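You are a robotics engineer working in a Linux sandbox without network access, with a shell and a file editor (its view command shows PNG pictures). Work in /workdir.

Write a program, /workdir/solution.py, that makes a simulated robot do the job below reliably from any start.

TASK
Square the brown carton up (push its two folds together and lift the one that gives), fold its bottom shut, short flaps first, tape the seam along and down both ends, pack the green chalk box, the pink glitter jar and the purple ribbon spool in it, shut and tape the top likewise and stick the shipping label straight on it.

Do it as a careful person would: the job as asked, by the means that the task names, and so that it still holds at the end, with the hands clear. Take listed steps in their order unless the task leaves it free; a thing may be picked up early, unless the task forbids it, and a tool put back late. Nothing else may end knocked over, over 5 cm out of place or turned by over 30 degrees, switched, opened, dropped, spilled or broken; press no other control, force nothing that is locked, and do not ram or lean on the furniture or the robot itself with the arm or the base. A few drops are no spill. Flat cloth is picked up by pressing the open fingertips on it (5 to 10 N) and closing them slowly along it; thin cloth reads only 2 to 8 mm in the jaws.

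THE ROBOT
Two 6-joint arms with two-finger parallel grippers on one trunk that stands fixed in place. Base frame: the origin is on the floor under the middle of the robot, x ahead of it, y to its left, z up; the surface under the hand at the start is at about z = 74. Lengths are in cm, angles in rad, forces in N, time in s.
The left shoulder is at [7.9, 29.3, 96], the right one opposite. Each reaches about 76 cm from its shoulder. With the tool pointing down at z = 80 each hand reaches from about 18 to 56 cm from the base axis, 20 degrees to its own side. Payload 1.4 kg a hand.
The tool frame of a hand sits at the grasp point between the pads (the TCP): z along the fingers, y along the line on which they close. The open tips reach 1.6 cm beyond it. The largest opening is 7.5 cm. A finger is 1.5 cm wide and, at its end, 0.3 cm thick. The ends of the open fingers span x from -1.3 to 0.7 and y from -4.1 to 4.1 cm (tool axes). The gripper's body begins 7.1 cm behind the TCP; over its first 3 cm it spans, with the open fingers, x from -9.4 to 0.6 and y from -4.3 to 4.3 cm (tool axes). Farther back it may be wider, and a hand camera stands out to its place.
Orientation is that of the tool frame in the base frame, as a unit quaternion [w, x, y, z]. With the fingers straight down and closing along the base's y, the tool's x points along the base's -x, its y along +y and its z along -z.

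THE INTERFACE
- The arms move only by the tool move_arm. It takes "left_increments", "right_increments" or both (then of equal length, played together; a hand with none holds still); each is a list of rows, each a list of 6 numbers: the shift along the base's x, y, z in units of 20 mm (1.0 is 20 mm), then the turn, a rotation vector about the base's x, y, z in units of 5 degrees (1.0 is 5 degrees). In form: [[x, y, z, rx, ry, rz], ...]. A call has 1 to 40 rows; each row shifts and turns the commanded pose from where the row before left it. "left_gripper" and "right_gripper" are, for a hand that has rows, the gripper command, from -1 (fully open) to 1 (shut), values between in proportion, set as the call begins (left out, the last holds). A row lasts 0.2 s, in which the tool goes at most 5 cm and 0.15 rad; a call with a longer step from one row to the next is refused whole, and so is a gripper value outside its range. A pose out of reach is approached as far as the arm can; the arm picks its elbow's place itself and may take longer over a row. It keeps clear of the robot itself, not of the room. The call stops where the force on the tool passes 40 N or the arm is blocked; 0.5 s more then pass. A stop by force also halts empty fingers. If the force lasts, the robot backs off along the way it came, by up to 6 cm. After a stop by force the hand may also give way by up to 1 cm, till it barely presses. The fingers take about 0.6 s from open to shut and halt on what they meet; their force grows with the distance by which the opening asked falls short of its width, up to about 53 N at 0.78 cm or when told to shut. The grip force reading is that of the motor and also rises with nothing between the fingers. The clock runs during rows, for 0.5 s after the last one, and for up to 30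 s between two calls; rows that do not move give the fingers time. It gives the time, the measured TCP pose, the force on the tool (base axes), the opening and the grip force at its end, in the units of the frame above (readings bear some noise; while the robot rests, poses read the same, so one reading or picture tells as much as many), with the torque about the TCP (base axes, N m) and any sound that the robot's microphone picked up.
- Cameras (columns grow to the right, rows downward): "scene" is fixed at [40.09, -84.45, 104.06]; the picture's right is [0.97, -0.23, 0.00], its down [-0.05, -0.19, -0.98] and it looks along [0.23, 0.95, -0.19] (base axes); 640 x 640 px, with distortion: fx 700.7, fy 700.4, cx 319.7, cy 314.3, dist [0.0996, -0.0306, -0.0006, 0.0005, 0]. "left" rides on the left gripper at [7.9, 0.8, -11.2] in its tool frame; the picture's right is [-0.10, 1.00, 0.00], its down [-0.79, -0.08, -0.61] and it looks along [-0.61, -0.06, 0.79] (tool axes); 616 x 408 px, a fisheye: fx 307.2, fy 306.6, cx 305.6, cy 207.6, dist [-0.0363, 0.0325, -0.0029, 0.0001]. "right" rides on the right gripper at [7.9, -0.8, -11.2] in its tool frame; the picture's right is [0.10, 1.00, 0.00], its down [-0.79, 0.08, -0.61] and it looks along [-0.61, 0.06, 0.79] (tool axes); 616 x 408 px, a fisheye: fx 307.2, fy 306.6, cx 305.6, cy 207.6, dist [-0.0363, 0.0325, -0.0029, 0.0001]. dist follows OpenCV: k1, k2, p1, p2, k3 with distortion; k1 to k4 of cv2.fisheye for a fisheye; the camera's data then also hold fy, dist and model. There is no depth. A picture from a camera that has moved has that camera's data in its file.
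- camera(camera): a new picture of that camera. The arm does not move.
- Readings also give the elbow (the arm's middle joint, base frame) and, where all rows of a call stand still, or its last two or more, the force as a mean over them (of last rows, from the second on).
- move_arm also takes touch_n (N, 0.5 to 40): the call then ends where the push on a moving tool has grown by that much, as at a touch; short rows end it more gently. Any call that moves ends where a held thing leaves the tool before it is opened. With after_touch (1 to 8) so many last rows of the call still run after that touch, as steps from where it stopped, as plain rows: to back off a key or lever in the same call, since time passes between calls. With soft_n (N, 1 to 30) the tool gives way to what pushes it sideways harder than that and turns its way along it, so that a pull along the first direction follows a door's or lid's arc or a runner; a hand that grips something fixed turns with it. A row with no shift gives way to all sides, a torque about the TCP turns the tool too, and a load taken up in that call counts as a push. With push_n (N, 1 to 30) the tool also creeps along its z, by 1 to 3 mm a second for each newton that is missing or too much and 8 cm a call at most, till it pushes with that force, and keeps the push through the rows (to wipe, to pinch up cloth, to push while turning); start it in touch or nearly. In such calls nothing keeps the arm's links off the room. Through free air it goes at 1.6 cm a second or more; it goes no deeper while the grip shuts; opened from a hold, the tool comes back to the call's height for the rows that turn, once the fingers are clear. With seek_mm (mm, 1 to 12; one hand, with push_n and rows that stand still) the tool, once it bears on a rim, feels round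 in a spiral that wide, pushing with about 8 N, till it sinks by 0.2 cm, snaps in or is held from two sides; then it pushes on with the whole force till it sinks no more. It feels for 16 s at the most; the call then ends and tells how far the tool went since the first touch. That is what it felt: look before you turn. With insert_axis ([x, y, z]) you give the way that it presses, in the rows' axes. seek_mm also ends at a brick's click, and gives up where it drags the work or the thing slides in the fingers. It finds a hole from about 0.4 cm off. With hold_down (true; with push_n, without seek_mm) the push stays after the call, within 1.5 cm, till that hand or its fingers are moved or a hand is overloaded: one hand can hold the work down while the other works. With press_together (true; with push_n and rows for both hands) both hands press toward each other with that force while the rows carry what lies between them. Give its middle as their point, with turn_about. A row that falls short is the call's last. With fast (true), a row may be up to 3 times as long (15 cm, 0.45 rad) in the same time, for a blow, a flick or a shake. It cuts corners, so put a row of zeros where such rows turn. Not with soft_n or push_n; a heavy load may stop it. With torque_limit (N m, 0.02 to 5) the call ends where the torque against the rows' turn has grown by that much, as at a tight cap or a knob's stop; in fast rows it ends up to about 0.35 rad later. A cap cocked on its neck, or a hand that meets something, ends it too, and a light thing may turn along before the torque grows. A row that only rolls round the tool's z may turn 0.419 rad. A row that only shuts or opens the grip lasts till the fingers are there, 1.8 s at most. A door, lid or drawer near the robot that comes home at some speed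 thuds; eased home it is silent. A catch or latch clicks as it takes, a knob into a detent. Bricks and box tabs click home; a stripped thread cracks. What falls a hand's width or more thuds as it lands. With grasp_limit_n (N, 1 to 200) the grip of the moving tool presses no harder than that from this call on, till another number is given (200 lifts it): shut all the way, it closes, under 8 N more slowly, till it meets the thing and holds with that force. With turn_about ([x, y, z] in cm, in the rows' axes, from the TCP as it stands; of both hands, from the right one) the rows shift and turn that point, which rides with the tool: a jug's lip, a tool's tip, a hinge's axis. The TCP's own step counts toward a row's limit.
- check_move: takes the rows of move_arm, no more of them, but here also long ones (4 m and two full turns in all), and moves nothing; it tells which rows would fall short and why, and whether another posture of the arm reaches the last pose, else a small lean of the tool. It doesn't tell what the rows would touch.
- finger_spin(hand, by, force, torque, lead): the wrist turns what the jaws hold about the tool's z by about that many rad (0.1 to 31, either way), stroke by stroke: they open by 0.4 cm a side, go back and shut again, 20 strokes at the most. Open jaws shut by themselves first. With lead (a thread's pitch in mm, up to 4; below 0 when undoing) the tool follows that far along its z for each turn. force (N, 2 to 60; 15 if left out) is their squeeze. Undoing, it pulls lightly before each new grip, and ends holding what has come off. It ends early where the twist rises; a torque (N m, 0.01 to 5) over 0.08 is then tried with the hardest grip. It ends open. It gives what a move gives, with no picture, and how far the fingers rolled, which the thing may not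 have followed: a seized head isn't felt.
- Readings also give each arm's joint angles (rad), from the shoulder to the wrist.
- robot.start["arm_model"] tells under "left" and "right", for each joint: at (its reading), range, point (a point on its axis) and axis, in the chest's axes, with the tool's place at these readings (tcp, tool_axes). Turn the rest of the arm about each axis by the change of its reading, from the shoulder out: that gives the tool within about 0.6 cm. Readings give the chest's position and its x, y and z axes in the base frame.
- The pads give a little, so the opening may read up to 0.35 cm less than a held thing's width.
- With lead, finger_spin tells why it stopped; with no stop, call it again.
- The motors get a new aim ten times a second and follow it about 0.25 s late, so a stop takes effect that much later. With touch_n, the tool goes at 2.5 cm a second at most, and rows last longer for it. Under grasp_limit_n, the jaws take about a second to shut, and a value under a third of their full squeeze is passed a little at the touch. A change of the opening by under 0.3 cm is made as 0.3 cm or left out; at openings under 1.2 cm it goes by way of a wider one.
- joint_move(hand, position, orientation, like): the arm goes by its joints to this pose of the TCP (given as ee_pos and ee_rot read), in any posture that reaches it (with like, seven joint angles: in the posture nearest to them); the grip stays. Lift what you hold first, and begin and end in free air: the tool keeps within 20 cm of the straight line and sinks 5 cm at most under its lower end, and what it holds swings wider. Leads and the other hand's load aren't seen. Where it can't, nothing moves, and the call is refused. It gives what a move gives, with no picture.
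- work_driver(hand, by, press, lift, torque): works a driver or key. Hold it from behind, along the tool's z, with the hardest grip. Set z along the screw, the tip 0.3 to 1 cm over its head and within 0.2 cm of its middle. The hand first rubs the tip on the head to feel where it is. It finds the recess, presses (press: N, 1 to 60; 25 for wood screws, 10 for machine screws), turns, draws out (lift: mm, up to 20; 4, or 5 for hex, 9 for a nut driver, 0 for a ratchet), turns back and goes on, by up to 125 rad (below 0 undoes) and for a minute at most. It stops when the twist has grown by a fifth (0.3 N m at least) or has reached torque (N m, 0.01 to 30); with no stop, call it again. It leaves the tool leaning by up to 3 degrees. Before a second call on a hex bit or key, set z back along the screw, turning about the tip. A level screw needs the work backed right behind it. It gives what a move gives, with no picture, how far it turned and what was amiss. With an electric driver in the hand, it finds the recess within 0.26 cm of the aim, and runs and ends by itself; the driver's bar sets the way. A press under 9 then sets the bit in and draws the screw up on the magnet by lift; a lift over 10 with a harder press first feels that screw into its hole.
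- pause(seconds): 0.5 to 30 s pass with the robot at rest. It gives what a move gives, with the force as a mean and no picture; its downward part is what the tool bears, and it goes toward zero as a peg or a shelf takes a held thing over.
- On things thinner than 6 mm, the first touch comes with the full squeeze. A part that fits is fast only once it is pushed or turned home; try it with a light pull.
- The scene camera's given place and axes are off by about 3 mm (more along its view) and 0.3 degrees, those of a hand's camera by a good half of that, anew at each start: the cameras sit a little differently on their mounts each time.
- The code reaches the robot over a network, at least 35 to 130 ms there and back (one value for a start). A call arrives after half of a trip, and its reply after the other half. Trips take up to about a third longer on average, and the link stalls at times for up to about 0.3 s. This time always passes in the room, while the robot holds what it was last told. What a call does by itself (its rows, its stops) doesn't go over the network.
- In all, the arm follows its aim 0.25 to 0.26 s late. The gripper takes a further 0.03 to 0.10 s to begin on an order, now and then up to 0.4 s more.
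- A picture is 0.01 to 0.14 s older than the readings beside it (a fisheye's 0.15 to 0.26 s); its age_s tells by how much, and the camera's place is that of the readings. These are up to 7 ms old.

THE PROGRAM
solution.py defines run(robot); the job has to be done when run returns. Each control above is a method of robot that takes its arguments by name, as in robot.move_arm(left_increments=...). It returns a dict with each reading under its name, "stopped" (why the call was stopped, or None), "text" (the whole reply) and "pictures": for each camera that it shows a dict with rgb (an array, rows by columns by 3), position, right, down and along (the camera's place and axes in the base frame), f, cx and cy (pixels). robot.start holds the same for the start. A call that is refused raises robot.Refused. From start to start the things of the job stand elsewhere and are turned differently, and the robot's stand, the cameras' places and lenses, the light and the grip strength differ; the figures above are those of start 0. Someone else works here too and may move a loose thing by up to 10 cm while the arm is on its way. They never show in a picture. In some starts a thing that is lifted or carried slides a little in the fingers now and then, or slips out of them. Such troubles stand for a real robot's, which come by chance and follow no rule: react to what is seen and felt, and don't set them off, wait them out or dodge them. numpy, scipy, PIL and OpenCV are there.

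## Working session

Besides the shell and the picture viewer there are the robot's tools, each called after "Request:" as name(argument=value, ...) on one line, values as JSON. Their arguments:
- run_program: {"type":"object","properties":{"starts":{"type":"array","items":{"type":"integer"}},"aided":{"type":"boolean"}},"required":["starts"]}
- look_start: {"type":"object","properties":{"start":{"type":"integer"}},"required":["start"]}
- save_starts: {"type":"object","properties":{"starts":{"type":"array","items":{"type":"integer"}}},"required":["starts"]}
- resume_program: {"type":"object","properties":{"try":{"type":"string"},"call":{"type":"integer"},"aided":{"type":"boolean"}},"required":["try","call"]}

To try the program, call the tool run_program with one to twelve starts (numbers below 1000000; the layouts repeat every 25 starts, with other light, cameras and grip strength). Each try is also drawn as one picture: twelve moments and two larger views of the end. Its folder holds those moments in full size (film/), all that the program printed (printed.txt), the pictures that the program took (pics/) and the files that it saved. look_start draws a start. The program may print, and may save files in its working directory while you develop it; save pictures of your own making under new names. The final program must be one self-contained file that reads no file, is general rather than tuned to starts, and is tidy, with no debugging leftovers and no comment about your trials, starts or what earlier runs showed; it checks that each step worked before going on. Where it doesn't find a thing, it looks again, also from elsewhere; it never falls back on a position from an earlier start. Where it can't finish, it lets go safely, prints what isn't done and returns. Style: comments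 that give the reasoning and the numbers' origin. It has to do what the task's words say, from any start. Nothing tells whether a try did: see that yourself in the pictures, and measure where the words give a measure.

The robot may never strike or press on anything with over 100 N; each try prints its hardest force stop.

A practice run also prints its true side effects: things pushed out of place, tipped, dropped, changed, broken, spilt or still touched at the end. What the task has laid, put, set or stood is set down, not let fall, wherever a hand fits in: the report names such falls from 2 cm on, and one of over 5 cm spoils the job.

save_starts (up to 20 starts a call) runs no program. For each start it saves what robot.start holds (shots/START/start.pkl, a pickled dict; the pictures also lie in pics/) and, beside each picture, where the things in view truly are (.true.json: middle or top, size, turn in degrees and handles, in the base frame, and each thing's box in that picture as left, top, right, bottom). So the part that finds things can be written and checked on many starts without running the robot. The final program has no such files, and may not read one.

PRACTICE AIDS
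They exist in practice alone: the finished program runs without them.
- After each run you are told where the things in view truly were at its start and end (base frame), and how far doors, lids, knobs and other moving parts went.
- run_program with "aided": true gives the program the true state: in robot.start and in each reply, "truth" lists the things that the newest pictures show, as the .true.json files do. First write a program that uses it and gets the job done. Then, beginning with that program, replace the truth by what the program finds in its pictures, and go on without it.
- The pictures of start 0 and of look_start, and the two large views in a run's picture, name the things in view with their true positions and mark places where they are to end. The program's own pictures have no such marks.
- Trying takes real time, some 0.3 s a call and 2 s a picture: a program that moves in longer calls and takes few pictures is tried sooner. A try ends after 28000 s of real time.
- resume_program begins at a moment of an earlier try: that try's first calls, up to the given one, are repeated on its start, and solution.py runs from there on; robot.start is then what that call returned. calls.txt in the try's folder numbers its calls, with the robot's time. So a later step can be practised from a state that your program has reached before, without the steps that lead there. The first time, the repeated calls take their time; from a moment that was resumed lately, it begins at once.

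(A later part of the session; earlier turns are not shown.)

```bash
cd /workdir && ls && wc -l src/*.py solution.py && cat exp.py && cat build.py && cat tools/sum.sh && ls runs | tail -15
```

```text
build.py
exp.py
lib0.py
old
pics
runs
shots
solution.py
src
start0
tools
view
   135 src/00_head.py
   299 src/10_arm.py
   182 src/15_room.py
   135 src/20_view.py
   126 src/22_fit.py
    92 src/25_shapes.py
   134 src/28_look.py
   129 src/30_calib.py
   118 src/35_carton.py
   160 src/38_square.py
   143 src/40_box.py
   141 src/50_flaps.py
   215 src/60_tape.py
   114 src/70_pack.py
   136 src/75_label.py
   184 src/80_plan.py
   195 src/90_main.py
   145 src/dev.py
  2786 solution.py
  5569 total
def experiment(robot):
    job=Job(Rig(Counted(robot))); steps(job,0,12)
#!/usr/bin/env python3
"""build.py [exp file] [run folder:checkpoint name]  -> solution.py (dev build)"""
import sys,glob,base64,pickle,os
os.chdir('/workdir')
exp=sys.argv[1] if len(sys.argv)>1 else 'exp.py'
s=''.join(open(f).read() for f in sorted(glob.glob('src/[0-9]*.py')))+open('src/dev.py').read()
ck='None'
if len(sys.argv)>2:
    run,name=sys.argv[2].split(':'); d=sorted(glob.glob(f'runs/{run}*'),key=len)[0]; raw=open(f'{d}/ckpt_{name}.pkl','rb').read()
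    ck=repr(base64.b64encode(raw).decode()); print('resume',os.path.basename(d),'call',pickle.loads(raw)[0])
s+=f'CKPT={ck}\n'+open(exp).read()
compile(s,'solution.py','exec'); open('solution.py','w').write(s)
#!/bin/bash
# sum.sh NNN [pattern]: troubles of each start of a run
for d in /workdir/runs/$1_*; do echo "## $(basename $d) last: $(grep '=====' $d/log.txt | tail -1)"; grep -E "TROUBLE|CRASH|!!|SOUND${2:+|$2}" $d/log.txt | cut -c1-${W:-210} | head -${N:-12}; done
104_start108
104_start109
104_start110
104_start113
104_start116
104_start129
104_start131
104_start132
104_start136
104_start146
104_start149
105_start129
106_start129
107_start129
108_start129
```

Request:
run_program(starts=[150,167,170,151,166,174,161,156,168,171,160,165], aided=true)

```text
start 150: the program ran to its end; ended at 1370 s after 666 calls; force stops 0; side effects: none; picture: runs/109_start150/film.png
truly, at the start (base frame, cm): green chalk box middle [38.4, 12.1, 75.2], turned -21.0 degrees; brown carton inside top [55.8, -5.4, 81.3], turned -179.0 degrees; pink glitter jar middle [42.3, 25.2, 75.8], turned -174.0 degrees; purple ribbon spool middle [49.7, 12.1, 75.4], turned 71.0 degrees; shipping label middle [58.8, 17.5, 81.5], turned -90.0 degrees; brown carton right wall middle [38.9, -10.3, 74.4], turned to 2.0 degrees (shut 90.0, open 0.0); brown carton right top flap middle [39.1, -18.5, 74.4], turned to -0.0 degrees (shut 90.0, open 0.0); brown carton back wall middle [41.9, -10.2, 75.1], turned to 178.0 degrees (shut 90.0, open 0.0); brown carton back top flap middle [42.1, -18.8, 75.1], turned to 0.0 degrees (shut 90.0, open 0.0); brown carton right bottom flap middle [38.7, -2.0, 74.4], turned to -0.0 degrees (shut 90.0, open 0.0); brown carton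 back bottom flap middle [41.7, -1.6, 75.1], turned to 0.0 degrees (shut 90.0, open 0.0); label feeder middle [62.1, 17.5, 77.7], turned -90.0 degrees; brown carton front top flap middle [56.1, -18.5, 74.2], turned to 0.0 degrees (shut 90.0, open 0.0); brown carton front bottom flap middle [55.7, -1.2, 74.2], turned to 0.0 degrees (shut 90.0, open 0.0); brown carton left wall middle [58.9, -9.8, 74.8], turned to 2.0 degrees (shut 90.0, open 0.0); brown carton left top flap middle [59.1, -18.0, 74.8], turned to 0.0 degrees (shut 90.0, open 0.0)
truly, at the end (base frame, cm): brown carton middle [54.9, -13.7, 79.2], turned -44.0 degrees; shipping label middle [47.4, -21.6, 84.5], turned -136.0 degrees; blue tape gun middle [51.2, -50.1, 76.9], turned 9.0 degrees; brown carton back wall middle [45.0, -24.1, 79.2], turned to 90.5 degrees (shut 90.0, open 0.0); brown carton back top flap middle [47.5, -21.6, 84.3], turned to 90.2 degrees (shut 90.0, open 0.0); brown carton right top flap middle [54.7, -23.5, 83.9], turned to 89.9 degrees (shut 90.0, open 0.0)
truly, parts that move: brown carton right wall turns from 90 (shut) to 0 (open) degrees: 2 at the start, 2 to 135 on the way, 89.5 at the end; brown carton right top flap turns from 90 (shut) to 0 (open) degrees: -0 at the start, -0.1 to 138.5 on the way, 89.9 at the end; brown carton back wall turns from 90 (shut) to 0 (open) degrees: 178 at the start, 45 to 178 on the way, 90.5 at the end; brown carton back top flap turns from 90 (shut) to 0 (open) degrees: 0 at the start, -1.5 to 90.3 on the way, 90.2 at the end; brown carton right bottom flap turns from 90 (shut) to 0 (open) degrees: -0 at the start, -0 to 138.6 on the way, 89.7 at the end; brown carton back bottom flap turns from 90 (shut) to 0 (open) degrees: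 0 at the start, -12.6 to 90.1 on the way, 90 at the end; brown carton front top flap turns from 90 (shut) to 0 (open) degrees: 0 at the start, -0.1 to 90.3 on the way, 90.2 at the end; brown carton front bottom flap turns from 90 (shut) to 0 (open) degrees: 0 at the start, -2 to 90.4 on the way, 90 at the end
The carton is packed, taped and labelled.

start 167: the program ran to its end; ended at 1351 s after 669 calls; force stops 0; side effects: none; picture: runs/109_start167/film.png
truly, at the start (base frame, cm): green chalk box middle [34.8, 24.7, 75.2], turned -21.0 degrees; brown carton inside top [53.9, -8.9, 81.3], turned -169.0 degrees; pink glitter jar middle [50.2, 23.0, 75.8], turned -36.0 degrees; purple ribbon spool middle [46.3, 6.7, 75.4], turned -54.0 degrees; shipping label middle [58.8, 17.5, 81.5], turned -90.0 degrees; brown carton right bottom flap middle [36.5, -8.3, 74.4], turned to -0.0 degrees (shut 90.0, open 0.0); brown carton right wall middle [38.0, -16.4, 74.4], turned to 2.0 degrees (shut 90.0, open 0.0); brown carton back wall middle [40.9, -15.8, 75.1], turned to 178.0 degrees (shut 90.0, open 0.0); brown carton back bottom flap middle [39.4, -7.3, 75.1], turned to 0.0 degrees (shut 90.0, open 0.0); brown carton right top flap middle [39.5, -24.5, 74.4], turned to -0.0 degrees (shut 90.0, open 0.0); brown carton back top flap middle [42.5, -24.3, 75.1], turned to 0.0 degrees (shut 90.0, open 0.0); brown carton front bottom flap middle [53.1, -4.8, 74.2], turned to 0.0 degrees (shut 90.0, open 0.0); brown carton left bottom flap middle [56.1, -4.6, 74.8], turned to 0.0 degrees (shut 90.0, open 0.0); brown carton left wall middle [57.7, -12.7, 74.8], turned to 2.0 degrees (shut 90.0, open 0.0); brown carton front top flap middle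 [56.3, -21.7, 74.2], turned to 0.0 degrees (shut 90.0, open 0.0); brown carton left top flap middle [59.2, -20.8, 74.8], turned to 0.0 degrees (shut 90.0, open 0.0)
truly, at the end (base frame, cm): brown carton middle [55.0, -11.5, 79.2], turned -40.0 degrees; shipping label middle [48.3, -19.6, 84.5], turned -130.0 degrees; blue tape gun middle [50.9, -50.3, 76.9], turned 10.0 degrees; brown carton back wall middle [45.8, -22.6, 79.2], turned to 90.3 degrees (shut 90.0, open 0.0); brown carton back top flap middle [48.1, -19.8, 84.3], turned to 90.1 degrees (shut 90.0, open 0.0)
truly, parts that move: brown carton right bottom flap turns from 90 (shut) to 0 (open) degrees: -0 at the start, -0 to 138.1 on the way, 89.7 at the end; brown carton right wall turns from 90 (shut) to 0 (open) degrees: 2 at the start, 2 to 135 on the way, 89.7 at the end; brown carton back wall turns from 90 (shut) to 0 (open) degrees: 178 at the start, 45 to 178 on the way, 90.3 at the end; brown carton back bottom flap turns from 90 (shut) to 0 (open) degrees: 0 at the start, -19.6 to 90.3 on the way, 90 at the end; brown carton right top flap turns from 90 (shut) to 0 (open) degrees: -0 at the start, -0.1 to 139.8 on the way, 89.9 at the end; brown carton back top flap turns from 90 (shut) to 0 (open) degrees: 0 at the start, -1.7 to 90.3 on the way, 90.1 at the end; brown carton front bottom flap turns from 90 (shut) to 0 (open) degrees: 0 at the start, -1.6 to 90.3 on the way, 90 at the end; brown carton left bottom flap turns from 90 (shut) to 0 (open) degrees: 0 at the start, 0 to 146.5 on the way, 89.7 at the end
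The carton is packed, taped and labelled.

start 170: the program ran to its end; ended at 1298 s after 658 calls; force stops 0; side effects: none; picture: runs/109_start170/film.png
truly, at the start (base frame, cm): green chalk box middle [47.4, 19.1, 75.2], turned -159.0 degrees; brown carton inside top [54.2, -4.0, 81.3], turned -176.0 degrees; pink glitter jar middle [49.8, 29.3, 75.8], turned -31.0 degrees; purple ribbon spool middle [34.7, 8.0, 75.4], turned 68.0 degrees; shipping label middle [58.8, 17.5, 81.5], turned -90.0 degrees; brown carton right wall middle [37.6, -9.6, 74.4], turned to 2.0 degrees (shut 90.0, open 0.0); brown carton back wall middle [40.6, -9.4, 75.1], turned to 178.0 degrees (shut 90.0, open 0.0); brown carton right top flap middle [38.2, -17.8, 74.4], turned to -0.0 degrees (shut 90.0, open 0.0); brown carton right bottom flap middle [37.0, -1.4, 74.4], turned to -0.0 degrees (shut 90.0, open 0.0); brown carton back top flap middle [41.2, -18.0, 75.1], turned to 0.0 degrees (shut 90.0, open 0.0); brown carton back bottom flap middle [40.0, -0.8, 75.1], turned to 0.0 degrees (shut 90.0, open 0.0); brown carton front top flap middle [55.2, -17.0, 74.2], turned to 0.0 degrees (shut 90.0, open 0.0); label feeder middle [62.1, 17.5, 77.7], turned -90.0 degrees; brown carton front bottom flap middle [53.9, 0.2, 74.2], turned to 0.0 degrees (shut 90.0, open 0.0); brown carton left wall middle [57.6, -8.2, 74.8], turned to 2.0 degrees (shut 90.0, open 0.0); brown carton left top flap middle [58.1, -16.4, 74.8], turned to 0.0 degrees (shut 90.0, open 0.0)
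truly, at the end (base frame, cm): brown carton middle [53.8, -10.2, 79.2], turned -48.0 degrees; shipping label middle [46.2, -17.2, 84.5], turned -139.0 degrees; blue tape gun middle [51.9, -50.4, 76.9], turned 10.0 degrees; brown carton back wall middle [43.4, -20.1, 79.2], turned to 91.6 degrees (shut 90.0, open 0.0); brown carton back top flap middle [46.1, -17.7, 84.3], turned to 90.1 degrees (shut 90.0, open 0.0)
truly, parts that move: brown carton right wall turns from 90 (shut) to 0 (open) degrees: 2 at the start, 2 to 135 on the way, 88.4 at the end; brown carton back wall turns from 90 (shut) to 0 (open) degrees: 178 at the start, 45 to 178 on the way, 91.6 at the end; brown carton right top flap turns from 90 (shut) to 0 (open) degrees: -0 at the start, -0.1 to 143 on the way, 89.8 at the end; brown carton right bottom flap turns from 90 (shut) to 0 (open) degrees: -0 at the start, -0 to 149 on the way, 89.7 at the end; brown carton back top flap turns from 90 (shut) to 0 (open) degrees: 0 at the start, -1.5 to 90.4 on the way, 90.1 at the end; brown carton back bottom flap turns from 90 (shut) to 0 (open) degrees: 0 at the start, -14.7 to 90.3 on the way, 90 at the end; brown carton front top flap turns from 90 (shut) to 0 (open) degrees: 0 at the start, 0 to 90.1 on the way, 90 at the end; brown carton front bottom flap turns from 90 (shut) to 0 (open) degrees: 0 at the start, -1.8 to 90.4 on the way, 90.1 at the end
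The carton is packed, taped and labelled.

start 151: the program ran to its end; ended at 1430 s after 711 calls; force stops 0; side effects: none; picture: runs/109_start151/film.png
truly, at the start (base frame, cm): brown carton middle [47.9, -21.1, 74.2], turned 11.0 degrees; green chalk box middle [39.3, -4.0, 75.2], turned 11.0 degrees; brown carton inside top [48.8, -25.5, 81.3], turned 11.0 degrees; pink glitter jar middle [45.7, 5.6, 75.8], turned -141.0 degrees; purple ribbon spool middle [58.4, 2.0, 75.4], turned 102.0 degrees; shipping label middle [65.2, 20.3, 81.5], turned -55.0 degrees; brown carton left wall middle [45.0, -21.7, 74.8], turned to 2.0 degrees (shut 90.0, open 0.0); brown carton left bottom flap middle [46.5, -29.8, 74.8], turned to 0.0 degrees (shut 90.0, open 0.0); brown carton left top flap middle [43.4, -13.6, 74.8], turned to 0.0 degrees (shut 90.0, open 0.0); brown carton front bottom flap middle [49.6, -29.6, 74.2], turned to 0.0 degrees (shut 90.0, open 0.0); brown carton front top flap middle [46.3, -12.6, 74.2], turned to 0.0 degrees (shut 90.0, open 0.0); brown carton back wall middle [61.7, -18.5, 75.1], turned to 178.0 degrees (shut 90.0, open 0.0); blue tape gun middle [57.7, -40.3, 76.9], turned 12.0 degrees; brown carton back bottom flap middle [63.3, -27.0, 75.1], turned to 0.0 degrees (shut 90.0, open 0.0); brown carton back top flap middle [60.1, -10.0, 75.1], turned to 0.0 degrees (shut 90.0, open 0.0); brown carton right bottom flap middle [66.2, -26.0, 74.4], turned to -0.0 degrees (shut 90.0, open 0.0)
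truly, at the end (base frame, cm): brown carton middle [55.0, -10.0, 79.2], turned -43.0 degrees; shipping label middle [47.5, -17.7, 84.5], turned -135.0 degrees; blue tape gun middle [57.1, -40.7, 76.9], turned 12.0 degrees; brown carton back wall middle [45.5, -20.8, 79.2], turned to 91.9 degrees (shut 90.0, open 0.0); brown carton back top flap middle [47.9, -18.1, 84.3], turned to 90.2 degrees (shut 90.0, open 0.0); brown carton right top flap middle [55.0, -19.9, 83.9], turned to 89.9 degrees (shut 90.0, open 0.0)
truly, parts that move: brown carton left wall turns from 90 (shut) to 0 (open) degrees: 2 at the start, 2 to 135 on the way, 88.1 at the end; brown carton left bottom flap turns from 90 (shut) to 0 (open) degrees: 0 at the start, 0 to 145.7 on the way, 89.7 at the end; brown carton left top flap turns from 90 (shut) to 0 (open) degrees: 0 at the start, 0 to 145.3 on the way, 89.9 at the end; brown carton front bottom flap turns from 90 (shut) to 0 (open) degrees: 0 at the start, -1.5 to 90.3 on the way, 90.1 at the end; brown carton front top flap turns from 90 (shut) to 0 (open) degrees: 0 at the start, 0 to 90.3 on the way, 90.2 at the end; brown carton back wall turns from 90 (shut) to 0 (open) degrees: 178 at the start, 45 to 178 on the way, 91.9 at the end; brown carton back bottom flap turns from 90 (shut) to 0 (open) degrees: 0 at the start, -13.2 to 90.3 on the way, 90 at the end; brown carton back top flap turns from 90 (shut) to 0 (open) degrees: 0 at the start, -1.8 to 90.3 on the way, 90.2 at the end
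The carton is packed, taped and labelled.

start 166: the program ran to its end; ended at 1358 s after 672 calls; force stops 0; side effects: none; picture: runs/109_start166/film.png
truly, at the start (base frame, cm): brown carton middle [49.1, -18.8, 74.2], turned -25.0 degrees; green chalk box middle [47.6, 6.9, 75.2], turned 154.0 degrees; brown carton inside top [47.2, -22.9, 81.3], turned -25.0 degrees; pink glitter jar middle [42.6, 19.6, 75.8], turned 144.0 degrees; purple ribbon spool middle [60.7, -4.2, 75.4], turned 5.0 degrees; shipping label middle [57.7, 25.9, 81.5], turned -99.0 degrees; brown carton left bottom flap middle [42.9, -25.0, 74.8], turned to 0.0 degrees (shut 90.0, open 0.0); brown carton left wall middle [46.4, -17.5, 74.8], turned to 2.0 degrees (shut 90.0, open 0.0); brown carton front bottom flap middle [45.5, -26.6, 74.2], turned to 0.0 degrees (shut 90.0, open 0.0); brown carton left top flap middle [49.9, -10.1, 74.8], turned to 0.0 degrees (shut 90.0, open 0.0); brown carton front top flap middle [52.8, -11.0, 74.2], turned to 0.0 degrees (shut 90.0, open 0.0); brown carton back bottom flap middle [58.1, -32.6, 75.1], turned to 0.0 degrees (shut 90.0, open 0.0); brown carton back wall middle [61.8, -24.8, 75.1], turned to 178.0 degrees (shut 90.0, open 0.0); brown carton right bottom flap middle [61.0, -33.5, 74.4], turned to -0.0 degrees (shut 90.0, open 0.0); brown carton back top flap middle [65.5, -16.9, 75.1], turned to 0.0 degrees (shut 90.0, open 0.0); brown carton right top flap middle [68.0, -18.6, 74.4], turned to -0.0 degrees (shut 90.0, open 0.0)
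truly, at the end (base frame, cm): brown carton middle [55.2, -9.9, 79.2], turned -44.0 degrees; shipping label middle [48.1, -16.9, 84.5], turned -134.0 degrees; blue tape gun middle [54.9, -54.5, 76.9], turned 22.0 degrees; brown carton back wall middle [45.5, -20.5, 79.2], turned to 91.7 degrees (shut 90.0, open 0.0); brown carton back top flap middle [48.0, -18.0, 84.3], turned to 90.1 degrees (shut 90.0, open 0.0)
truly, parts that move: brown carton left bottom flap turns from 90 (shut) to 0 (open) degrees: 0 at the start, 0 to 145.7 on the way, 89.7 at the end; brown carton left wall turns from 90 (shut) to 0 (open) degrees: 2 at the start, 2 to 135 on the way, 88.3 at the end; brown carton front bottom flap turns from 90 (shut) to 0 (open) degrees: 0 at the start, -1.8 to 90.4 on the way, 90 at the end; brown carton left top flap turns from 90 (shut) to 0 (open) degrees: 0 at the start, 0 to 145.9 on the way, 89.9 at the end; brown carton front top flap turns from 90 (shut) to 0 (open) degrees: 0 at the start, 0 to 90.3 on the way, 90.3 at the end; brown carton back bottom flap turns from 90 (shut) to 0 (open) degrees: 0 at the start, -12.1 to 90.3 on the way, 90 at the end; brown carton back wall turns from 90 (shut) to 0 (open) degrees: 178 at the start, 45 to 178 on the way, 91.7 at the end; brown carton right bottom flap turns from 90 (shut) to 0 (open) degrees: -0 at the start, -0.1 to 146.9 on the way, 89.7 at the end
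The carton is packed, taped and labelled.

start 174: the program ran to its end; ended at 1344 s after 662 calls; force stops 0; side effects: none; picture: runs/109_start174/film.png
truly, at the start (base frame, cm): brown carton middle [47.8, -32.9, 74.2], turned -116.0 degrees; green chalk box middle [38.0, 1.0, 75.2], turned -18.0 degrees; brown carton inside top [43.8, -31.0, 81.3], turned -116.0 degrees; pink glitter jar middle [53.7, -16.4, 75.8], turned 64.0 degrees; purple ribbon spool middle [35.6, 16.8, 75.4], turned -109.0 degrees; shipping label middle [50.0, 10.8, 81.5], turned -99.0 degrees; brown carton back bottom flap middle [34.0, -41.8, 75.1], turned to 0.0 degrees (shut 90.0, open 0.0); brown carton front bottom flap middle [40.0, -29.2, 74.2], turned to 0.0 degrees (shut 90.0, open 0.0); brown carton left bottom flap middle [41.7, -26.7, 74.8], turned to 0.0 degrees (shut 90.0, open 0.0); brown carton right bottom flap middle [33.1, -44.7, 74.4], turned to -0.0 degrees (shut 90.0, open 0.0); brown carton back wall middle [41.8, -45.6, 75.1], turned to 178.0 degrees (shut 90.0, open 0.0); brown carton left wall middle [49.1, -30.2, 74.8], turned to 2.0 degrees (shut 90.0, open 0.0); brown carton back top flap middle [49.6, -49.3, 75.1], turned to 0.0 degrees (shut 90.0, open 0.0); brown carton front top flap middle [55.6, -36.7, 74.2], turned to 0.0 degrees (shut 90.0, open 0.0); brown carton left top flap middle [56.6, -33.8, 74.8], turned to 0.0 degrees (shut 90.0, open 0.0); label feeder middle [53.2, 10.3, 77.7], turned -99.0 degrees
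truly, at the end (base frame, cm): brown carton middle [52.8, -15.6, 79.2], turned -47.0 degrees; shipping label middle [45.3, -22.9, 84.5], turned -135.0 degrees; brown carton back wall middle [42.6, -25.7, 79.2], turned to 92.2 degrees (shut 90.0, open 0.0); brown carton back top flap middle [45.3, -23.3, 84.3], turned to 90.1 degrees (shut 90.0, open 0.0); brown carton right top flap middle [52.2, -25.6, 83.9], turned to 89.9 degrees (shut 90.0, open 0.0); brown carton right wall middle [54.7, -28.1, 79.2], turned to 87.8 degrees (shut 90.0, open 0.0); brown carton left top flap middle [43.3, -15.7, 83.9], turned to 89.9 degrees (shut 90.0, open 0.0); brown carton front top flap middle [50.2, -18.0, 84.3], turned to 90.2 degrees (shut 90.0, open 0.0)
truly, parts that move: brown carton back bottom flap turns from 90 (shut) to 0 (open) degrees: 0 at the start, -16.6 to 90.3 on the way, 90 at the end; brown carton front bottom flap turns from 90 (shut) to 0 (open) degrees: 0 at the start, -1.5 to 90.3 on the way, 90 at the end; brown carton left bottom flap turns from 90 (shut) to 0 (open) degrees: 0 at the start, 0 to 148.2 on the way, 89.7 at the end; brown carton right bottom flap turns from 90 (shut) to 0 (open) degrees: -0 at the start, -0 to 148.8 on the way, 89.7 at the end; brown carton back wall turns from 90 (shut) to 0 (open) degrees: 178 at the start, 45 to 178 on the way, 92.2 at the end; brown carton left wall turns from 90 (shut) to 0 (open) degrees: 2 at the start, 2 to 135 on the way, 87.8 at the end; brown carton back top flap turns from 90 (shut) to 0 (open) degrees: 0 at the start, -1.8 to 90.3 on the way, 90.1 at the end; brown carton front top flap turns from 90 (shut) to 0 (open) degrees: 0 at the start, -0.1 to 90.3 on the way, 90.2 at the end
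The carton is packed, taped and labelled.

start 161: the program ran to its end; ended at 1414 s after 729 calls; force stops 0; side effects: none; picture: runs/109_start161/film.png
truly, at the start (base frame, cm): brown carton middle [51.3, -29.6, 74.2], turned -106.0 degrees; green chalk box middle [47.2, 1.6, 75.2], turned 97.0 degrees; brown carton inside top [47.0, -28.4, 81.3], turned -106.0 degrees; pink glitter jar middle [37.7, -6.1, 75.8], turned -144.0 degrees; purple ribbon spool middle [56.2, 16.0, 75.4], turned -109.0 degrees; shipping label middle [63.7, -2.5, 81.5], turned -122.0 degrees; brown carton back bottom flap middle [39.1, -40.6, 75.1], turned to 0.0 degrees (shut 90.0, open 0.0); brown carton front bottom flap middle [43.0, -27.2, 74.2], turned to 0.0 degrees (shut 90.0, open 0.0); brown carton left bottom flap middle [44.2, -24.4, 74.8], turned to 0.0 degrees (shut 90.0, open 0.0); brown carton right bottom flap middle [38.7, -43.6, 74.4], turned to -0.0 degrees (shut 90.0, open 0.0); brown carton back wall middle [47.4, -43.0, 75.1], turned to 178.0 degrees (shut 90.0, open 0.0); brown carton left wall middle [52.2, -26.7, 74.8], turned to 2.0 degrees (shut 90.0, open 0.0); brown carton back top flap middle [55.7, -45.4, 75.1], turned to 0.0 degrees (shut 90.0, open 0.0); brown carton front top flap middle [59.6, -32.0, 74.2], turned to 0.0 degrees (shut 90.0, open 0.0); brown carton left top flap middle [60.1, -29.0, 74.8], turned to 0.0 degrees (shut 90.0, open 0.0); blue tape gun middle [61.3, -60.2, 76.9], turned 35.0 degrees
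truly, at the end (base frame, cm): brown carton middle [56.0, -12.2, 79.2], turned -47.0 degrees; shipping label middle [48.3, -19.3, 84.5], turned -138.0 degrees; brown carton back wall middle [45.3, -21.8, 79.2], turned to 89.4 degrees (shut 90.0, open 0.0); brown carton back top flap middle [47.9, -19.4, 84.3], turned to 90.1 degrees (shut 90.0, open 0.0); blue tape gun middle [61.2, -61.3, 76.9], turned 32.0 degrees; brown carton right top flap middle [55.2, -21.9, 83.9], turned to 89.8 degrees (shut 90.0, open 0.0)
truly, parts that move: brown carton back bottom flap turns from 90 (shut) to 0 (open) degrees: 0 at the start, -19.4 to 90.3 on the way, 90 at the end; brown carton front bottom flap turns from 90 (shut) to 0 (open) degrees: 0 at the start, -1.5 to 90.3 on the way, 90 at the end; brown carton left bottom flap turns from 90 (shut) to 0 (open) degrees: 0 at the start, 0 to 140.9 on the way, 89.7 at the end; brown carton right bottom flap turns from 90 (shut) to 0 (open) degrees: -0 at the start, -0 to 142.6 on the way, 89.7 at the end; brown carton back wall turns from 90 (shut) to 0 (open) degrees: 178 at the start, 45 to 178 on the way, 89.4 at the end; brown carton left wall turns from 90 (shut) to 0 (open) degrees: 2 at the start, 2 to 135 on the way, 90.6 at the end; brown carton back top flap turns from 90 (shut) to 0 (open) degrees: 0 at the start, -1.4 to 90.3 on the way, 90.1 at the end; brown carton front top flap turns from 90 (shut) to 0 (open) degrees: 0 at the start, 0 to 89.9 on the way, 89.9 at the end
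Could not turn it over: stopped in row 12 (left hand): the arm was blocked (hand on something outside); the commanded pose is now the measured one
The carton is packed, taped and labelled.

start 156: the program ran to its end; ended at 1399 s after 699 calls; force stops 0; side effects: prize label is still touched; picture: runs/109_start156/film.png
truly, at the start (base frame, cm): brown carton middle [46.2, -15.0, 74.2], turned -60.0 degrees; green chalk box middle [31.3, 0.6, 75.2], turned -85.0 degrees; brown carton inside top [42.4, -17.3, 81.3], turned -60.0 degrees; pink glitter jar middle [44.8, 2.6, 75.8], turned -121.0 degrees; purple ribbon spool middle [38.6, 14.2, 75.4], turned -69.0 degrees; shipping label middle [48.5, 21.2, 81.5], turned -107.0 degrees; brown carton left bottom flap middle [37.6, -16.6, 74.8], turned to 0.0 degrees (shut 90.0, open 0.0); brown carton front bottom flap middle [38.8, -19.4, 74.2], turned to 0.0 degrees (shut 90.0, open 0.0); label feeder middle [51.7, 20.2, 77.7], turned -107.0 degrees; brown carton left wall middle [44.7, -12.4, 74.8], turned to 2.0 degrees (shut 90.0, open 0.0); brown carton left top flap middle [51.8, -8.2, 74.8], turned to 0.0 degrees (shut 90.0, open 0.0); brown carton back bottom flap middle [45.9, -31.4, 75.1], turned to 0.0 degrees (shut 90.0, open 0.0); brown carton front top flap middle [53.7, -10.6, 74.2], turned to 0.0 degrees (shut 90.0, open 0.0); brown carton back wall middle [53.3, -27.1, 75.1], turned to 178.0 degrees (shut 90.0, open 0.0); brown carton right bottom flap middle [47.8, -33.8, 74.4], turned to -0.0 degrees (shut 90.0, open 0.0); brown carton right wall middle [54.9, -29.7, 74.4], turned to 2.0 degrees (shut 90.0, open 0.0)
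truly, at the end (base frame, cm): brown carton middle [50.6, -31.7, 79.2], turned -11.0 degrees; shipping label middle [30.1, 52.1, 96.7], turned -2.0 degrees; brown carton left top flap middle [42.9, -37.5, 83.9], turned to 89.8 degrees (shut 90.0, open 0.0); brown carton left wall middle [39.4, -36.9, 79.2], turned to 89.1 degrees (shut 90.0, open 0.0); brown carton back top flap middle [48.8, -42.4, 84.3], turned to 90.1 degrees (shut 90.0, open 0.0); brown carton back wall middle [48.1, -45.9, 79.2], turned to 90.9 degrees (shut 90.0, open 0.0); brown carton front top flap middle [50.0, -35.2, 84.3], turned to 90.1 degrees (shut 90.0, open 0.0); blue tape gun middle [50.8, -55.4, 76.9], turned 36.0 degrees; brown carton right wall middle [59.4, -40.7, 79.2], turned to 89.1 degrees (shut 90.0, open 0.0); label feeder middle [51.4, -22.4, 77.7], turned -133.0 degrees
truly, parts that move: brown carton left bottom flap turns from 90 (shut) to 0 (open) degrees: 0 at the start, 0 to 146.1 on the way, 89.7 at the end; brown carton front bottom flap turns from 90 (shut) to 0 (open) degrees: 0 at the start, -1.7 to 90.4 on the way, 90 at the end; brown carton left wall turns from 90 (shut) to 0 (open) degrees: 2 at the start, 2 to 134.4 on the way, 89.1 at the end; brown carton left top flap turns from 90 (shut) to 0 (open) degrees: 0 at the start, 0 to 146.4 on the way, 89.8 at the end; brown carton back bottom flap turns from 90 (shut) to 0 (open) degrees: 0 at the start, -11.7 to 90.3 on the way, 90 at the end; brown carton front top flap turns from 90 (shut) to 0 (open) degrees: 0 at the start, 0 to 90.1 on the way, 90.1 at the end; brown carton back wall turns from 90 (shut) to 0 (open) degrees: 178 at the start, 45.6 to 178 on the way, 90.9 at the end; brown carton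 right bottom flap turns from 90 (shut) to 0 (open) degrees: -0 at the start, -0 to 144.1 on the way, 89.7 at the end
Could not stick the label on: row 2 (row 2: the arm is stretched; short by 1.1 cm and 0.035 rad)
Could not stick the label on: row 2 (row 2: joint 4 at its end (1 is at the shoulder); short by 1.8 cm and 0.14 rad)
Could not stick the label on: row 1 (row 1: joint 4 at its end (1 is at the shoulder); short by 0.8 cm and 0.052 rad)
Could not stick the label on: row 1 (row 1: joint 4 at its end (1 is at the shoulder); short by 0.7 cm and 0.052 rad)
Could not put the gun back: the carton is in the gun's place
Could not put the gun back: the carton is in the gun's place
Could not put the gun back: the carton is in the gun's place
Could not put the gun back: the carton is in the gun's place
Not done: stick the label on, put the gun back

start 168: the program ran to its end; ended at 1844 s after 912 calls; force stops 0; side effects: none; picture: runs/109_start168/film.png
truly, at the start (base frame, cm): brown carton middle [50.0, -14.8, 74.2], turned -56.0 degrees; green chalk box middle [47.0, 19.1, 75.2], turned -120.0 degrees; brown carton inside top [46.3, -17.2, 81.3], turned -56.0 degrees; pink glitter jar middle [34.8, -3.1, 75.8], turned 104.0 degrees; purple ribbon spool middle [47.0, 3.3, 75.4], turned -156.0 degrees; shipping label middle [58.4, 5.6, 81.5], turned -64.0 degrees; brown carton left bottom flap middle [41.5, -16.8, 74.8], turned to 0.0 degrees (shut 90.0, open 0.0); brown carton front bottom flap middle [42.9, -19.6, 74.2], turned to 0.0 degrees (shut 90.0, open 0.0); brown carton left wall middle [48.4, -12.3, 74.8], turned to 2.0 degrees (shut 90.0, open 0.0); brown carton back bottom flap middle [50.7, -31.2, 75.1], turned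 to 0.0 degrees (shut 90.0, open 0.0); brown carton left top flap middle [55.2, -7.7, 74.8], turned to 0.0 degrees (shut 90.0, open 0.0); brown carton right bottom flap middle [52.7, -33.5, 74.4], turned to -0.0 degrees (shut 90.0, open 0.0); brown carton back wall middle [57.8, -26.4, 75.1], turned to 178.0 degrees (shut 90.0, open 0.0); brown carton front top flap middle [57.2, -9.9, 74.2], turned to 0.0 degrees (shut 90.0, open 0.0); brown carton right wall middle [59.5, -28.9, 74.4], turned to 2.0 degrees (shut 90.0, open 0.0); brown carton back top flap middle [65.0, -21.6, 75.1], turned to 0.0 degrees (shut 90.0, open 0.0)
truly, at the end (base frame, cm): brown carton middle [50.1, -13.2, 79.2], turned -28.0 degrees; shipping label middle [58.4, 5.6, 81.5], turned -64.0 degrees; brown carton back wall middle [43.9, -26.2, 79.2], turned to 92.2 degrees (shut 90.0, open 0.0); brown carton back top flap middle [45.6, -23.0, 84.3], turned to 90.2 degrees (shut 90.0, open 0.0); blue tape gun middle [55.8, -61.2, 76.9], turned 17.0 degrees; brown carton left top flap middle [41.2, -16.5, 83.9], turned to 89.8 degrees (shut 90.0, open 0.0); brown carton right top flap middle [52.8, -22.9, 83.9], turned to 89.8 degrees (shut 90.0, open 0.0); brown carton back bottom flap middle [45.6, -23.0, 74.2], turned to 90.0 degrees (shut 90.0, open 0.0); brown carton left wall middle [38.0, -15.0, 79.2], turned to 87.8 degrees (shut 90.0, open 0.0); brown carton front top flap middle [48.4, -16.4, 84.3], turned to 89.7 degrees (shut 90.0, open 0.0); brown carton right wall middle [56.0, -24.5, 79.2], turned to 87.8 degrees (shut 90.0, open 0.0)
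truly, parts that move: brown carton left bottom flap turns from 90 (shut) to 0 (open) degrees: 0 at the start, 0 to 148.2 on the way, 89.7 at the end; brown carton front bottom flap turns from 90 (shut) to 0 (open) degrees: 0 at the start, -3.3 to 90.4 on the way, 90 at the end; brown carton left wall turns from 90 (shut) to 0 (open) degrees: 2 at the start, 2 to 133.7 on the way, 87.8 at the end; brown carton back bottom flap turns from 90 (shut) to 0 (open) degrees: 0 at the start, -28.1 to 90.1 on the way, 90 at the end; brown carton left top flap turns from 90 (shut) to 0 (open) degrees: 0 at the start, 0 to 146.7 on the way, 89.8 at the end; brown carton right bottom flap turns from 90 (shut) to 0 (open) degrees: -0 at the start, -0.1 to 144.9 on the way, 89.7 at the end; brown carton back wall turns from 90 (shut) to 0 (open) degrees: 178 at the start, 46.3 to 178 on the way, 92.2 at the end; brown carton front top flap turns from 90 (shut) to 0 (open) degrees: 0 at the start, -0.1 to 89.8 on the way, 89.7 at the end
Could not fold its top: row 1 (row 1: the arm would meet the robot's body; short by 3.1 cm and 0.087 rad)
Could not fold its top: an arm would meet the robot
Could not tape its top: the tape does not cover the seam and both ends
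Could not tape its top: the tape does not cover the seam and both ends
Could not tape its top: the tape does not cover the seam and both ends
Could not tape its top: the tape does not cover the seam and both ends
Not done: tape its top, stick the label on

start 171: the program ran to its end; ended at 1328 s after 692 calls; force stops 0; side effects: none; picture: runs/109_start171/film.png
truly, at the start (base frame, cm): green chalk box middle [36.9, 4.6, 75.2], turned 36.0 degrees; brown carton inside top [45.0, -12.4, 81.3], turned -99.0 degrees; pink glitter jar middle [32.5, -6.3, 75.8], turned 153.0 degrees; purple ribbon spool middle [51.0, 6.9, 75.4], turned -62.0 degrees; shipping label middle [64.7, 2.7, 81.5], turned -64.0 degrees; brown carton back bottom flap middle [38.7, -25.5, 75.1], turned to 0.0 degrees (shut 90.0, open 0.0); brown carton left bottom flap middle [41.7, -8.8, 74.8], turned to 0.0 degrees (shut 90.0, open 0.0); brown carton front bottom flap middle [40.9, -11.7, 74.2], turned to 0.0 degrees (shut 90.0, open 0.0); brown carton right bottom flap middle [38.6, -28.6, 74.4], turned to -0.0 degrees (shut 90.0, open 0.0); brown carton back wall middle [47.2, -26.9, 75.1], turned to 178.0 degrees (shut 90.0, open 0.0); brown carton left wall middle [49.9, -10.1, 74.8], turned to 2.0 degrees (shut 90.0, open 0.0); brown carton right wall middle [46.8, -29.9, 74.4], turned to 2.0 degrees (shut 90.0, open 0.0); brown carton back top flap middle [55.8, -28.2, 75.1], turned to 0.0 degrees (shut 90.0, open 0.0); brown carton left top flap middle [58.0, -11.4, 74.8], turned to 0.0 degrees (shut 90.0, open 0.0); brown carton front top flap middle [57.9, -14.4, 74.2], turned to 0.0 degrees (shut 90.0, open 0.0); label feeder middle [67.6, 4.2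, 77.7], turned -64.0 degrees
truly, at the end (base frame, cm): brown carton middle [56.0, -12.9, 79.2], turned -45.0 degrees; shipping label middle [48.4, -20.2, 84.5], turned -136.0 degrees; blue tape gun middle [55.1, -48.4, 76.9], turned 8.0 degrees; brown carton back wall middle [46.0, -23.2, 79.2], turned to 90.9 degrees (shut 90.0, open 0.0); brown carton back top flap middle [48.5, -20.7, 84.3], turned to 90.1 degrees (shut 90.0, open 0.0); brown carton right top flap middle [55.6, -22.8, 83.9], turned to 89.9 degrees (shut 90.0, open 0.0)
truly, parts that move: brown carton back bottom flap turns from 90 (shut) to 0 (open) degrees: 0 at the start, -14.9 to 90.3 on the way, 90 at the end; brown carton left bottom flap turns from 90 (shut) to 0 (open) degrees: 0 at the start, -1.4 to 145.8 on the way, 89.7 at the end; brown carton front bottom flap turns from 90 (shut) to 0 (open) degrees: 0 at the start, -2 to 90.3 on the way, 90 at the end; brown carton right bottom flap turns from 90 (shut) to 0 (open) degrees: -0 at the start, -0 to 146.2 on the way, 89.7 at the end; brown carton back wall turns from 90 (shut) to 0 (open) degrees: 178 at the start, 45 to 178 on the way, 90.9 at the end; brown carton left wall turns from 90 (shut) to 0 (open) degrees: 2 at the start, 2 to 135 on the way, 89.1 at the end; brown carton right wall turns from 90 (shut) to 0 (open) degrees: 2 at the start, 2 to 135 on the way, 89.1 at the end; brown carton back top flap turns from 90 (shut) to 0 (open) degrees: 0 at the start, -1.5 to 90.3 on the way, 90.1 at the end
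The carton is packed, taped and labelled.

start 160: the program ran to its end; ended at 1181 s after 594 calls; force stops 0; side effects: none; picture: runs/109_start160/film.png
truly, at the start (base frame, cm): brown carton middle [49.2, -19.2, 74.2], turned -106.0 degrees; green chalk box middle [48.7, 8.8, 75.2], turned -13.0 degrees; brown carton inside top [44.9, -18.0, 81.3], turned -106.0 degrees; pink glitter jar middle [35.9, 12.8, 75.8], turned 70.0 degrees; purple ribbon spool middle [43.0, 20.8, 75.4], turned 109.0 degrees; shipping label middle [61.8, 13.7, 81.5], turned -65.0 degrees; brown carton front bottom flap middle [40.9, -16.8, 74.2], turned to 0.0 degrees (shut 90.0, open 0.0); brown carton left bottom flap middle [42.1, -14.0, 74.8], turned to 0.0 degrees (shut 90.0, open 0.0); brown carton back bottom flap middle [37.1, -30.3, 75.1], turned to 0.0 degrees (shut 90.0, open 0.0); brown carton right bottom flap middle [36.6, -33.3, 74.4], turned to -0.0 degrees (shut 90.0, open 0.0); brown carton left wall middle [50.1, -16.3, 74.8], turned to 2.0 degrees (shut 90.0, open 0.0); brown carton back wall middle [45.4, -32.6, 75.1], turned to 178.0 degrees (shut 90.0, open 0.0); brown carton left top flap middle [58.0, -18.6, 74.8], turned to 0.0 degrees (shut 90.0, open 0.0); brown carton front top flap middle [57.5, -21.6, 74.2], turned to 0.0 degrees (shut 90.0, open 0.0); brown carton back top flap middle [53.7, -35.0, 75.1], turned to 0.0 degrees (shut 90.0, open 0.0)
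truly, at the end (base frame, cm): brown carton middle [52.9, -8.9, 79.2], turned -47.0 degrees; shipping label middle [45.3, -16.4, 84.5], turned -136.0 degrees; blue tape gun middle [50.3, -55.2, 76.9], turned 19.0 degrees; brown carton back wall middle [42.8, -19.1, 79.2], turned to 92.0 degrees (shut 90.0, open 0.0); brown carton back top flap middle [45.4, -16.7, 84.3], turned to 90.1 degrees (shut 90.0, open 0.0); brown carton right top flap middle [52.4, -18.9, 83.9], turned to 89.8 degrees (shut 90.0, open 0.0)
truly, parts that move: brown carton front bottom flap turns from 90 (shut) to 0 (open) degrees: 0 at the start, -1.8 to 90.4 on the way, 90 at the end; brown carton left bottom flap turns from 90 (shut) to 0 (open) degrees: 0 at the start, 0 to 147.4 on the way, 89.7 at the end; brown carton back bottom flap turns from 90 (shut) to 0 (open) degrees: 0 at the start, -11.4 to 90.3 on the way, 90 at the end; brown carton right bottom flap turns from 90 (shut) to 0 (open) degrees: -0 at the start, -0 to 148 on the way, 89.7 at the end; brown carton left wall turns from 90 (shut) to 0 (open) degrees: 2 at the start, 2 to 135 on the way, 88 at the end; brown carton back wall turns from 90 (shut) to 0 (open) degrees: 178 at the start, 45 to 178 on the way, 92 at the end; brown carton left top flap turns from 90 (shut) to 0 (open) degrees: 0 at the start, 0 to 146.9 on the way, 89.8 at the end; brown carton front top flap turns from 90 (shut) to 0 (open) degrees: 0 at the start, 0 to 90.1 on the way, 90 at the end
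The carton is packed, taped and labelled.

start 165: the program ran to its end; ended at 1342 s after 691 calls; force stops 0; side effects: none; picture: runs/109_start165/film.png
truly, at the start (base frame, cm): brown carton middle [53.8, -19.3, 74.2], turned -120.0 degrees; green chalk box middle [34.3, -4.4, 75.2], turned -125.0 degrees; brown carton inside top [50.0, -17.0, 81.3], turned -120.0 degrees; pink glitter jar middle [34.6, 11.4, 75.8], turned -30.0 degrees; purple ribbon spool middle [43.0, 6.7, 75.4], turned -120.0 degrees; shipping label middle [55.5, 11.5, 81.5], turned -123.0 degrees; brown carton back bottom flap middle [39.3, -27.0, 75.1], turned to 0.0 degrees (shut 90.0, open 0.0); brown carton right bottom flap middle [38.1, -29.8, 74.4], turned to -0.0 degrees (shut 90.0, open 0.0); brown carton back wall middle [46.7, -31.3, 75.1], turned to 178.0 degrees (shut 90.0, open 0.0); brown carton front bottom flap middle [46.4, -14.9, 74.2], turned to 0.0 degrees (shut 90.0, open 0.0); brown carton left bottom flap middle [48.2, -12.5, 74.8], turned to 0.0 degrees (shut 90.0, open 0.0); brown carton left wall middle [55.3, -16.7, 74.8], turned to 2.0 degrees (shut 90.0, open 0.0); brown carton back top flap middle [54.2, -35.7, 75.1], turned to 0.0 degrees (shut 90.0, open 0.0); brown carton front top flap middle [61.3, -23.7, 74.2], turned to 0.0 degrees (shut 90.0, open 0.0); brown carton left top flap middle [62.4, -20.9, 74.8], turned to 0.0 degrees (shut 90.0, open 0.0); blue tape gun middle [44.7, -57.3, 76.9], turned 14.0 degrees
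truly, at the end (base frame, cm): brown carton middle [52.1, -14.9, 79.2], turned -46.0 degrees; shipping label middle [44.8, -22.5, 84.5], turned -135.0 degrees; blue tape gun middle [45.3, -57.1, 76.9], turned 14.0 degrees; brown carton back wall middle [42.1, -25.1, 79.2], turned to 91.2 degrees (shut 90.0, open 0.0); brown carton back top flap middle [44.6, -22.6, 84.3], turned to 90.1 degrees (shut 90.0, open 0.0); brown carton right top flap middle [51.7, -24.7, 83.9], turned to 89.9 degrees (shut 90.0, open 0.0); brown carton right wall middle [54.2, -27.3, 79.2], turned to 88.8 degrees (shut 90.0, open 0.0); brown carton left top flap middle [42.5, -15.2, 83.9], turned to 89.9 degrees (shut 90.0, open 0.0); brown carton front top flap middle [49.6, -17.3, 84.3], turned to 90.2 degrees (shut 90.0, open 0.0)
truly, parts that move: brown carton back bottom flap turns from 90 (shut) to 0 (open) degrees: 0 at the start, -13.5 to 90.3 on the way, 90 at the end; brown carton right bottom flap turns from 90 (shut) to 0 (open) degrees: -0 at the start, -0 to 142.9 on the way, 89.7 at the end; brown carton back wall turns from 90 (shut) to 0 (open) degrees: 178 at the start, 45 to 178 on the way, 91.2 at the end; brown carton front bottom flap turns from 90 (shut) to 0 (open) degrees: 0 at the start, -1.5 to 90.3 on the way, 90 at the end; brown carton left bottom flap turns from 90 (shut) to 0 (open) degrees: 0 at the start, 0 to 147.5 on the way, 89.7 at the end; brown carton left wall turns from 90 (shut) to 0 (open) degrees: 2 at the start, 2 to 135 on the way, 88.8 at the end; brown carton back top flap turns from 90 (shut) to 0 (open) degrees: 0 at the start, -2.3 to 90.3 on the way, 90.1 at the end; brown carton front top flap turns from 90 (shut) to 0 (open) degrees: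 0 at the start, 0 to 90.3 on the way, 90.2 at the end
The carton is packed, taped and labelled.
```

```bash
cd /workdir && N=14 tools/sum.sh 109
```

```text
## 109_start150 last: ===== 12 END
## 109_start151 last: ===== 12 END
## 109_start156 last: ===== 10 stick the label on
TROUBLE row 2 (row 2: the arm is stretched; short by 1.1 cm and 0.035 rad) ['lay_label:travel(rig, "left", at(2.8, 7) @ grip)', 'travel:return rig.catch_up(side)', 'catch_up:self.play({side: [arm.aim] * 3})']
  !! margin 649 left 0.0 [ 1.2  1.7  0.3 -0.1  2.9 -1.4]
  !! margin 650 left 0.0 [ 1.2  1.7  0.3  0.1  2.9 -1.3]
  !! margin 660 left -0.87 [1.3 1.5 0.2 2.4 2.8 0.9]
  !! margin 661 left -0.87 [1.3 1.6 0.2 2.4 2.8 0.9]
TROUBLE row 2 (row 2: joint 4 at its end (1 is at the shoulder); short by 1.8 cm and 0.14 rad) ['lay_label:travel(rig, "left", at(2.8, 7) @ grip)', 'travel:return rig.catch_up(side)', 'catch_up:self.play({side:
  !! margin 662 left 0.01 [1.3 1.5 0.4 1.5 2.8 0.8]
  !! margin 668 left -0.91 [1.2 1.6 0.2 2.4 2.8 0.9]
  !! margin 669 left -0.91 [1.3 1.6 0.2 2.4 2.8 0.9]
TROUBLE row 1 (row 1: joint 4 at its end (1 is at the shoulder); short by 0.8 cm and 0.052 rad) ['lay_label:travel(rig, "left", at(2.8, 7) @ grip)', 'travel:return rig.catch_up(side)', 'catch_up:self.play({side
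  !! margin 670 left 0.01 [1.3 1.5 0.3 1.5 2.8 0.9]
  !! margin 671 left 0.01 [1.3 1.4 0.3 1.5 2.8 0.9]
  !! margin 677 left -0.91 [1.2 1.6 0.2 2.4 2.8 0.9]
  !! margin 678 left -0.91 [1.3 1.6 0.2 2.4 2.8 0.9]
## 109_start160 last: ===== 12 END
## 109_start161 last: ===== 12 END
TROUBLE stopped in row 12 (left hand): the arm was blocked (hand on something outside); the commanded pose is now the measured one ['quarter_turn:carry(over, 0.8)', 'carry:rig.play({side: [rig.aim(side).toward(
## 109_start165 last: ===== 12 END
## 109_start166 last: ===== 12 END
## 109_start167 last: ===== 12 END
## 109_start168 last: ===== 12 END
TROUBLE row 1 (row 1: the arm would meet the robot's body; short by 3.1 cm and 0.087 rad) ['crease_long:rig.play(through(72, 46, 7), pushes={"le']
TROUBLE an arm would meet the robot ['crease_long:travel(rig, "left", lid @ long_flap_tool', 'travel:raise NoWay("an arm would meet the robot']
  !! margin 624 right 0.01 [ 0.7 -0.8  3.  -0.5  1.3 -1. ]
  !! margin 625 right 0.0 [ 0.8 -0.9  3.1 -0.5  1.4 -1. ]
  !! margin 626 right 0.0 [ 0.8 -0.9  3.1 -0.5  1.4 -1. ]
  !! margin 627 right -0.0 [ 0.9 -0.9  3.1 -0.5  1.5 -1. ]
  !! margin 628 right -0.1 [ 1.  -0.7  3.2 -0.7  1.6 -0.9]
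  !! margin 629 right -0.1 [ 1.  -0.7  3.2 -0.8  1.6 -1. ]
  !! margin 630 right -0.19 [ 1.  -0.3  3.2 -1.3  1.6 -1. ]
  !! margin 631 right -0.19 [ 1.  -0.3  3.2 -1.3  1.6 -1. ]
  !! margin 632 right -0.19 [ 1.  -0.3  3.2 -1.3  1.6 -1. ]
  !! margin 633 right -0.17 [ 0.9 -0.4  3.2 -1.2  1.5 -0.9]
TROUBLE the tape does not cover the seam and both ends ['check_tape:raise Trouble("the tape does not cover t']
  !! margin 702 right 0.01 [ 0.8 -0.9  3.  -0.5  1.4 -1. ]
## 109_start170 last: ===== 12 END
## 109_start171 last: ===== 12 END
## 109_start174 last: ===== 12 END
```

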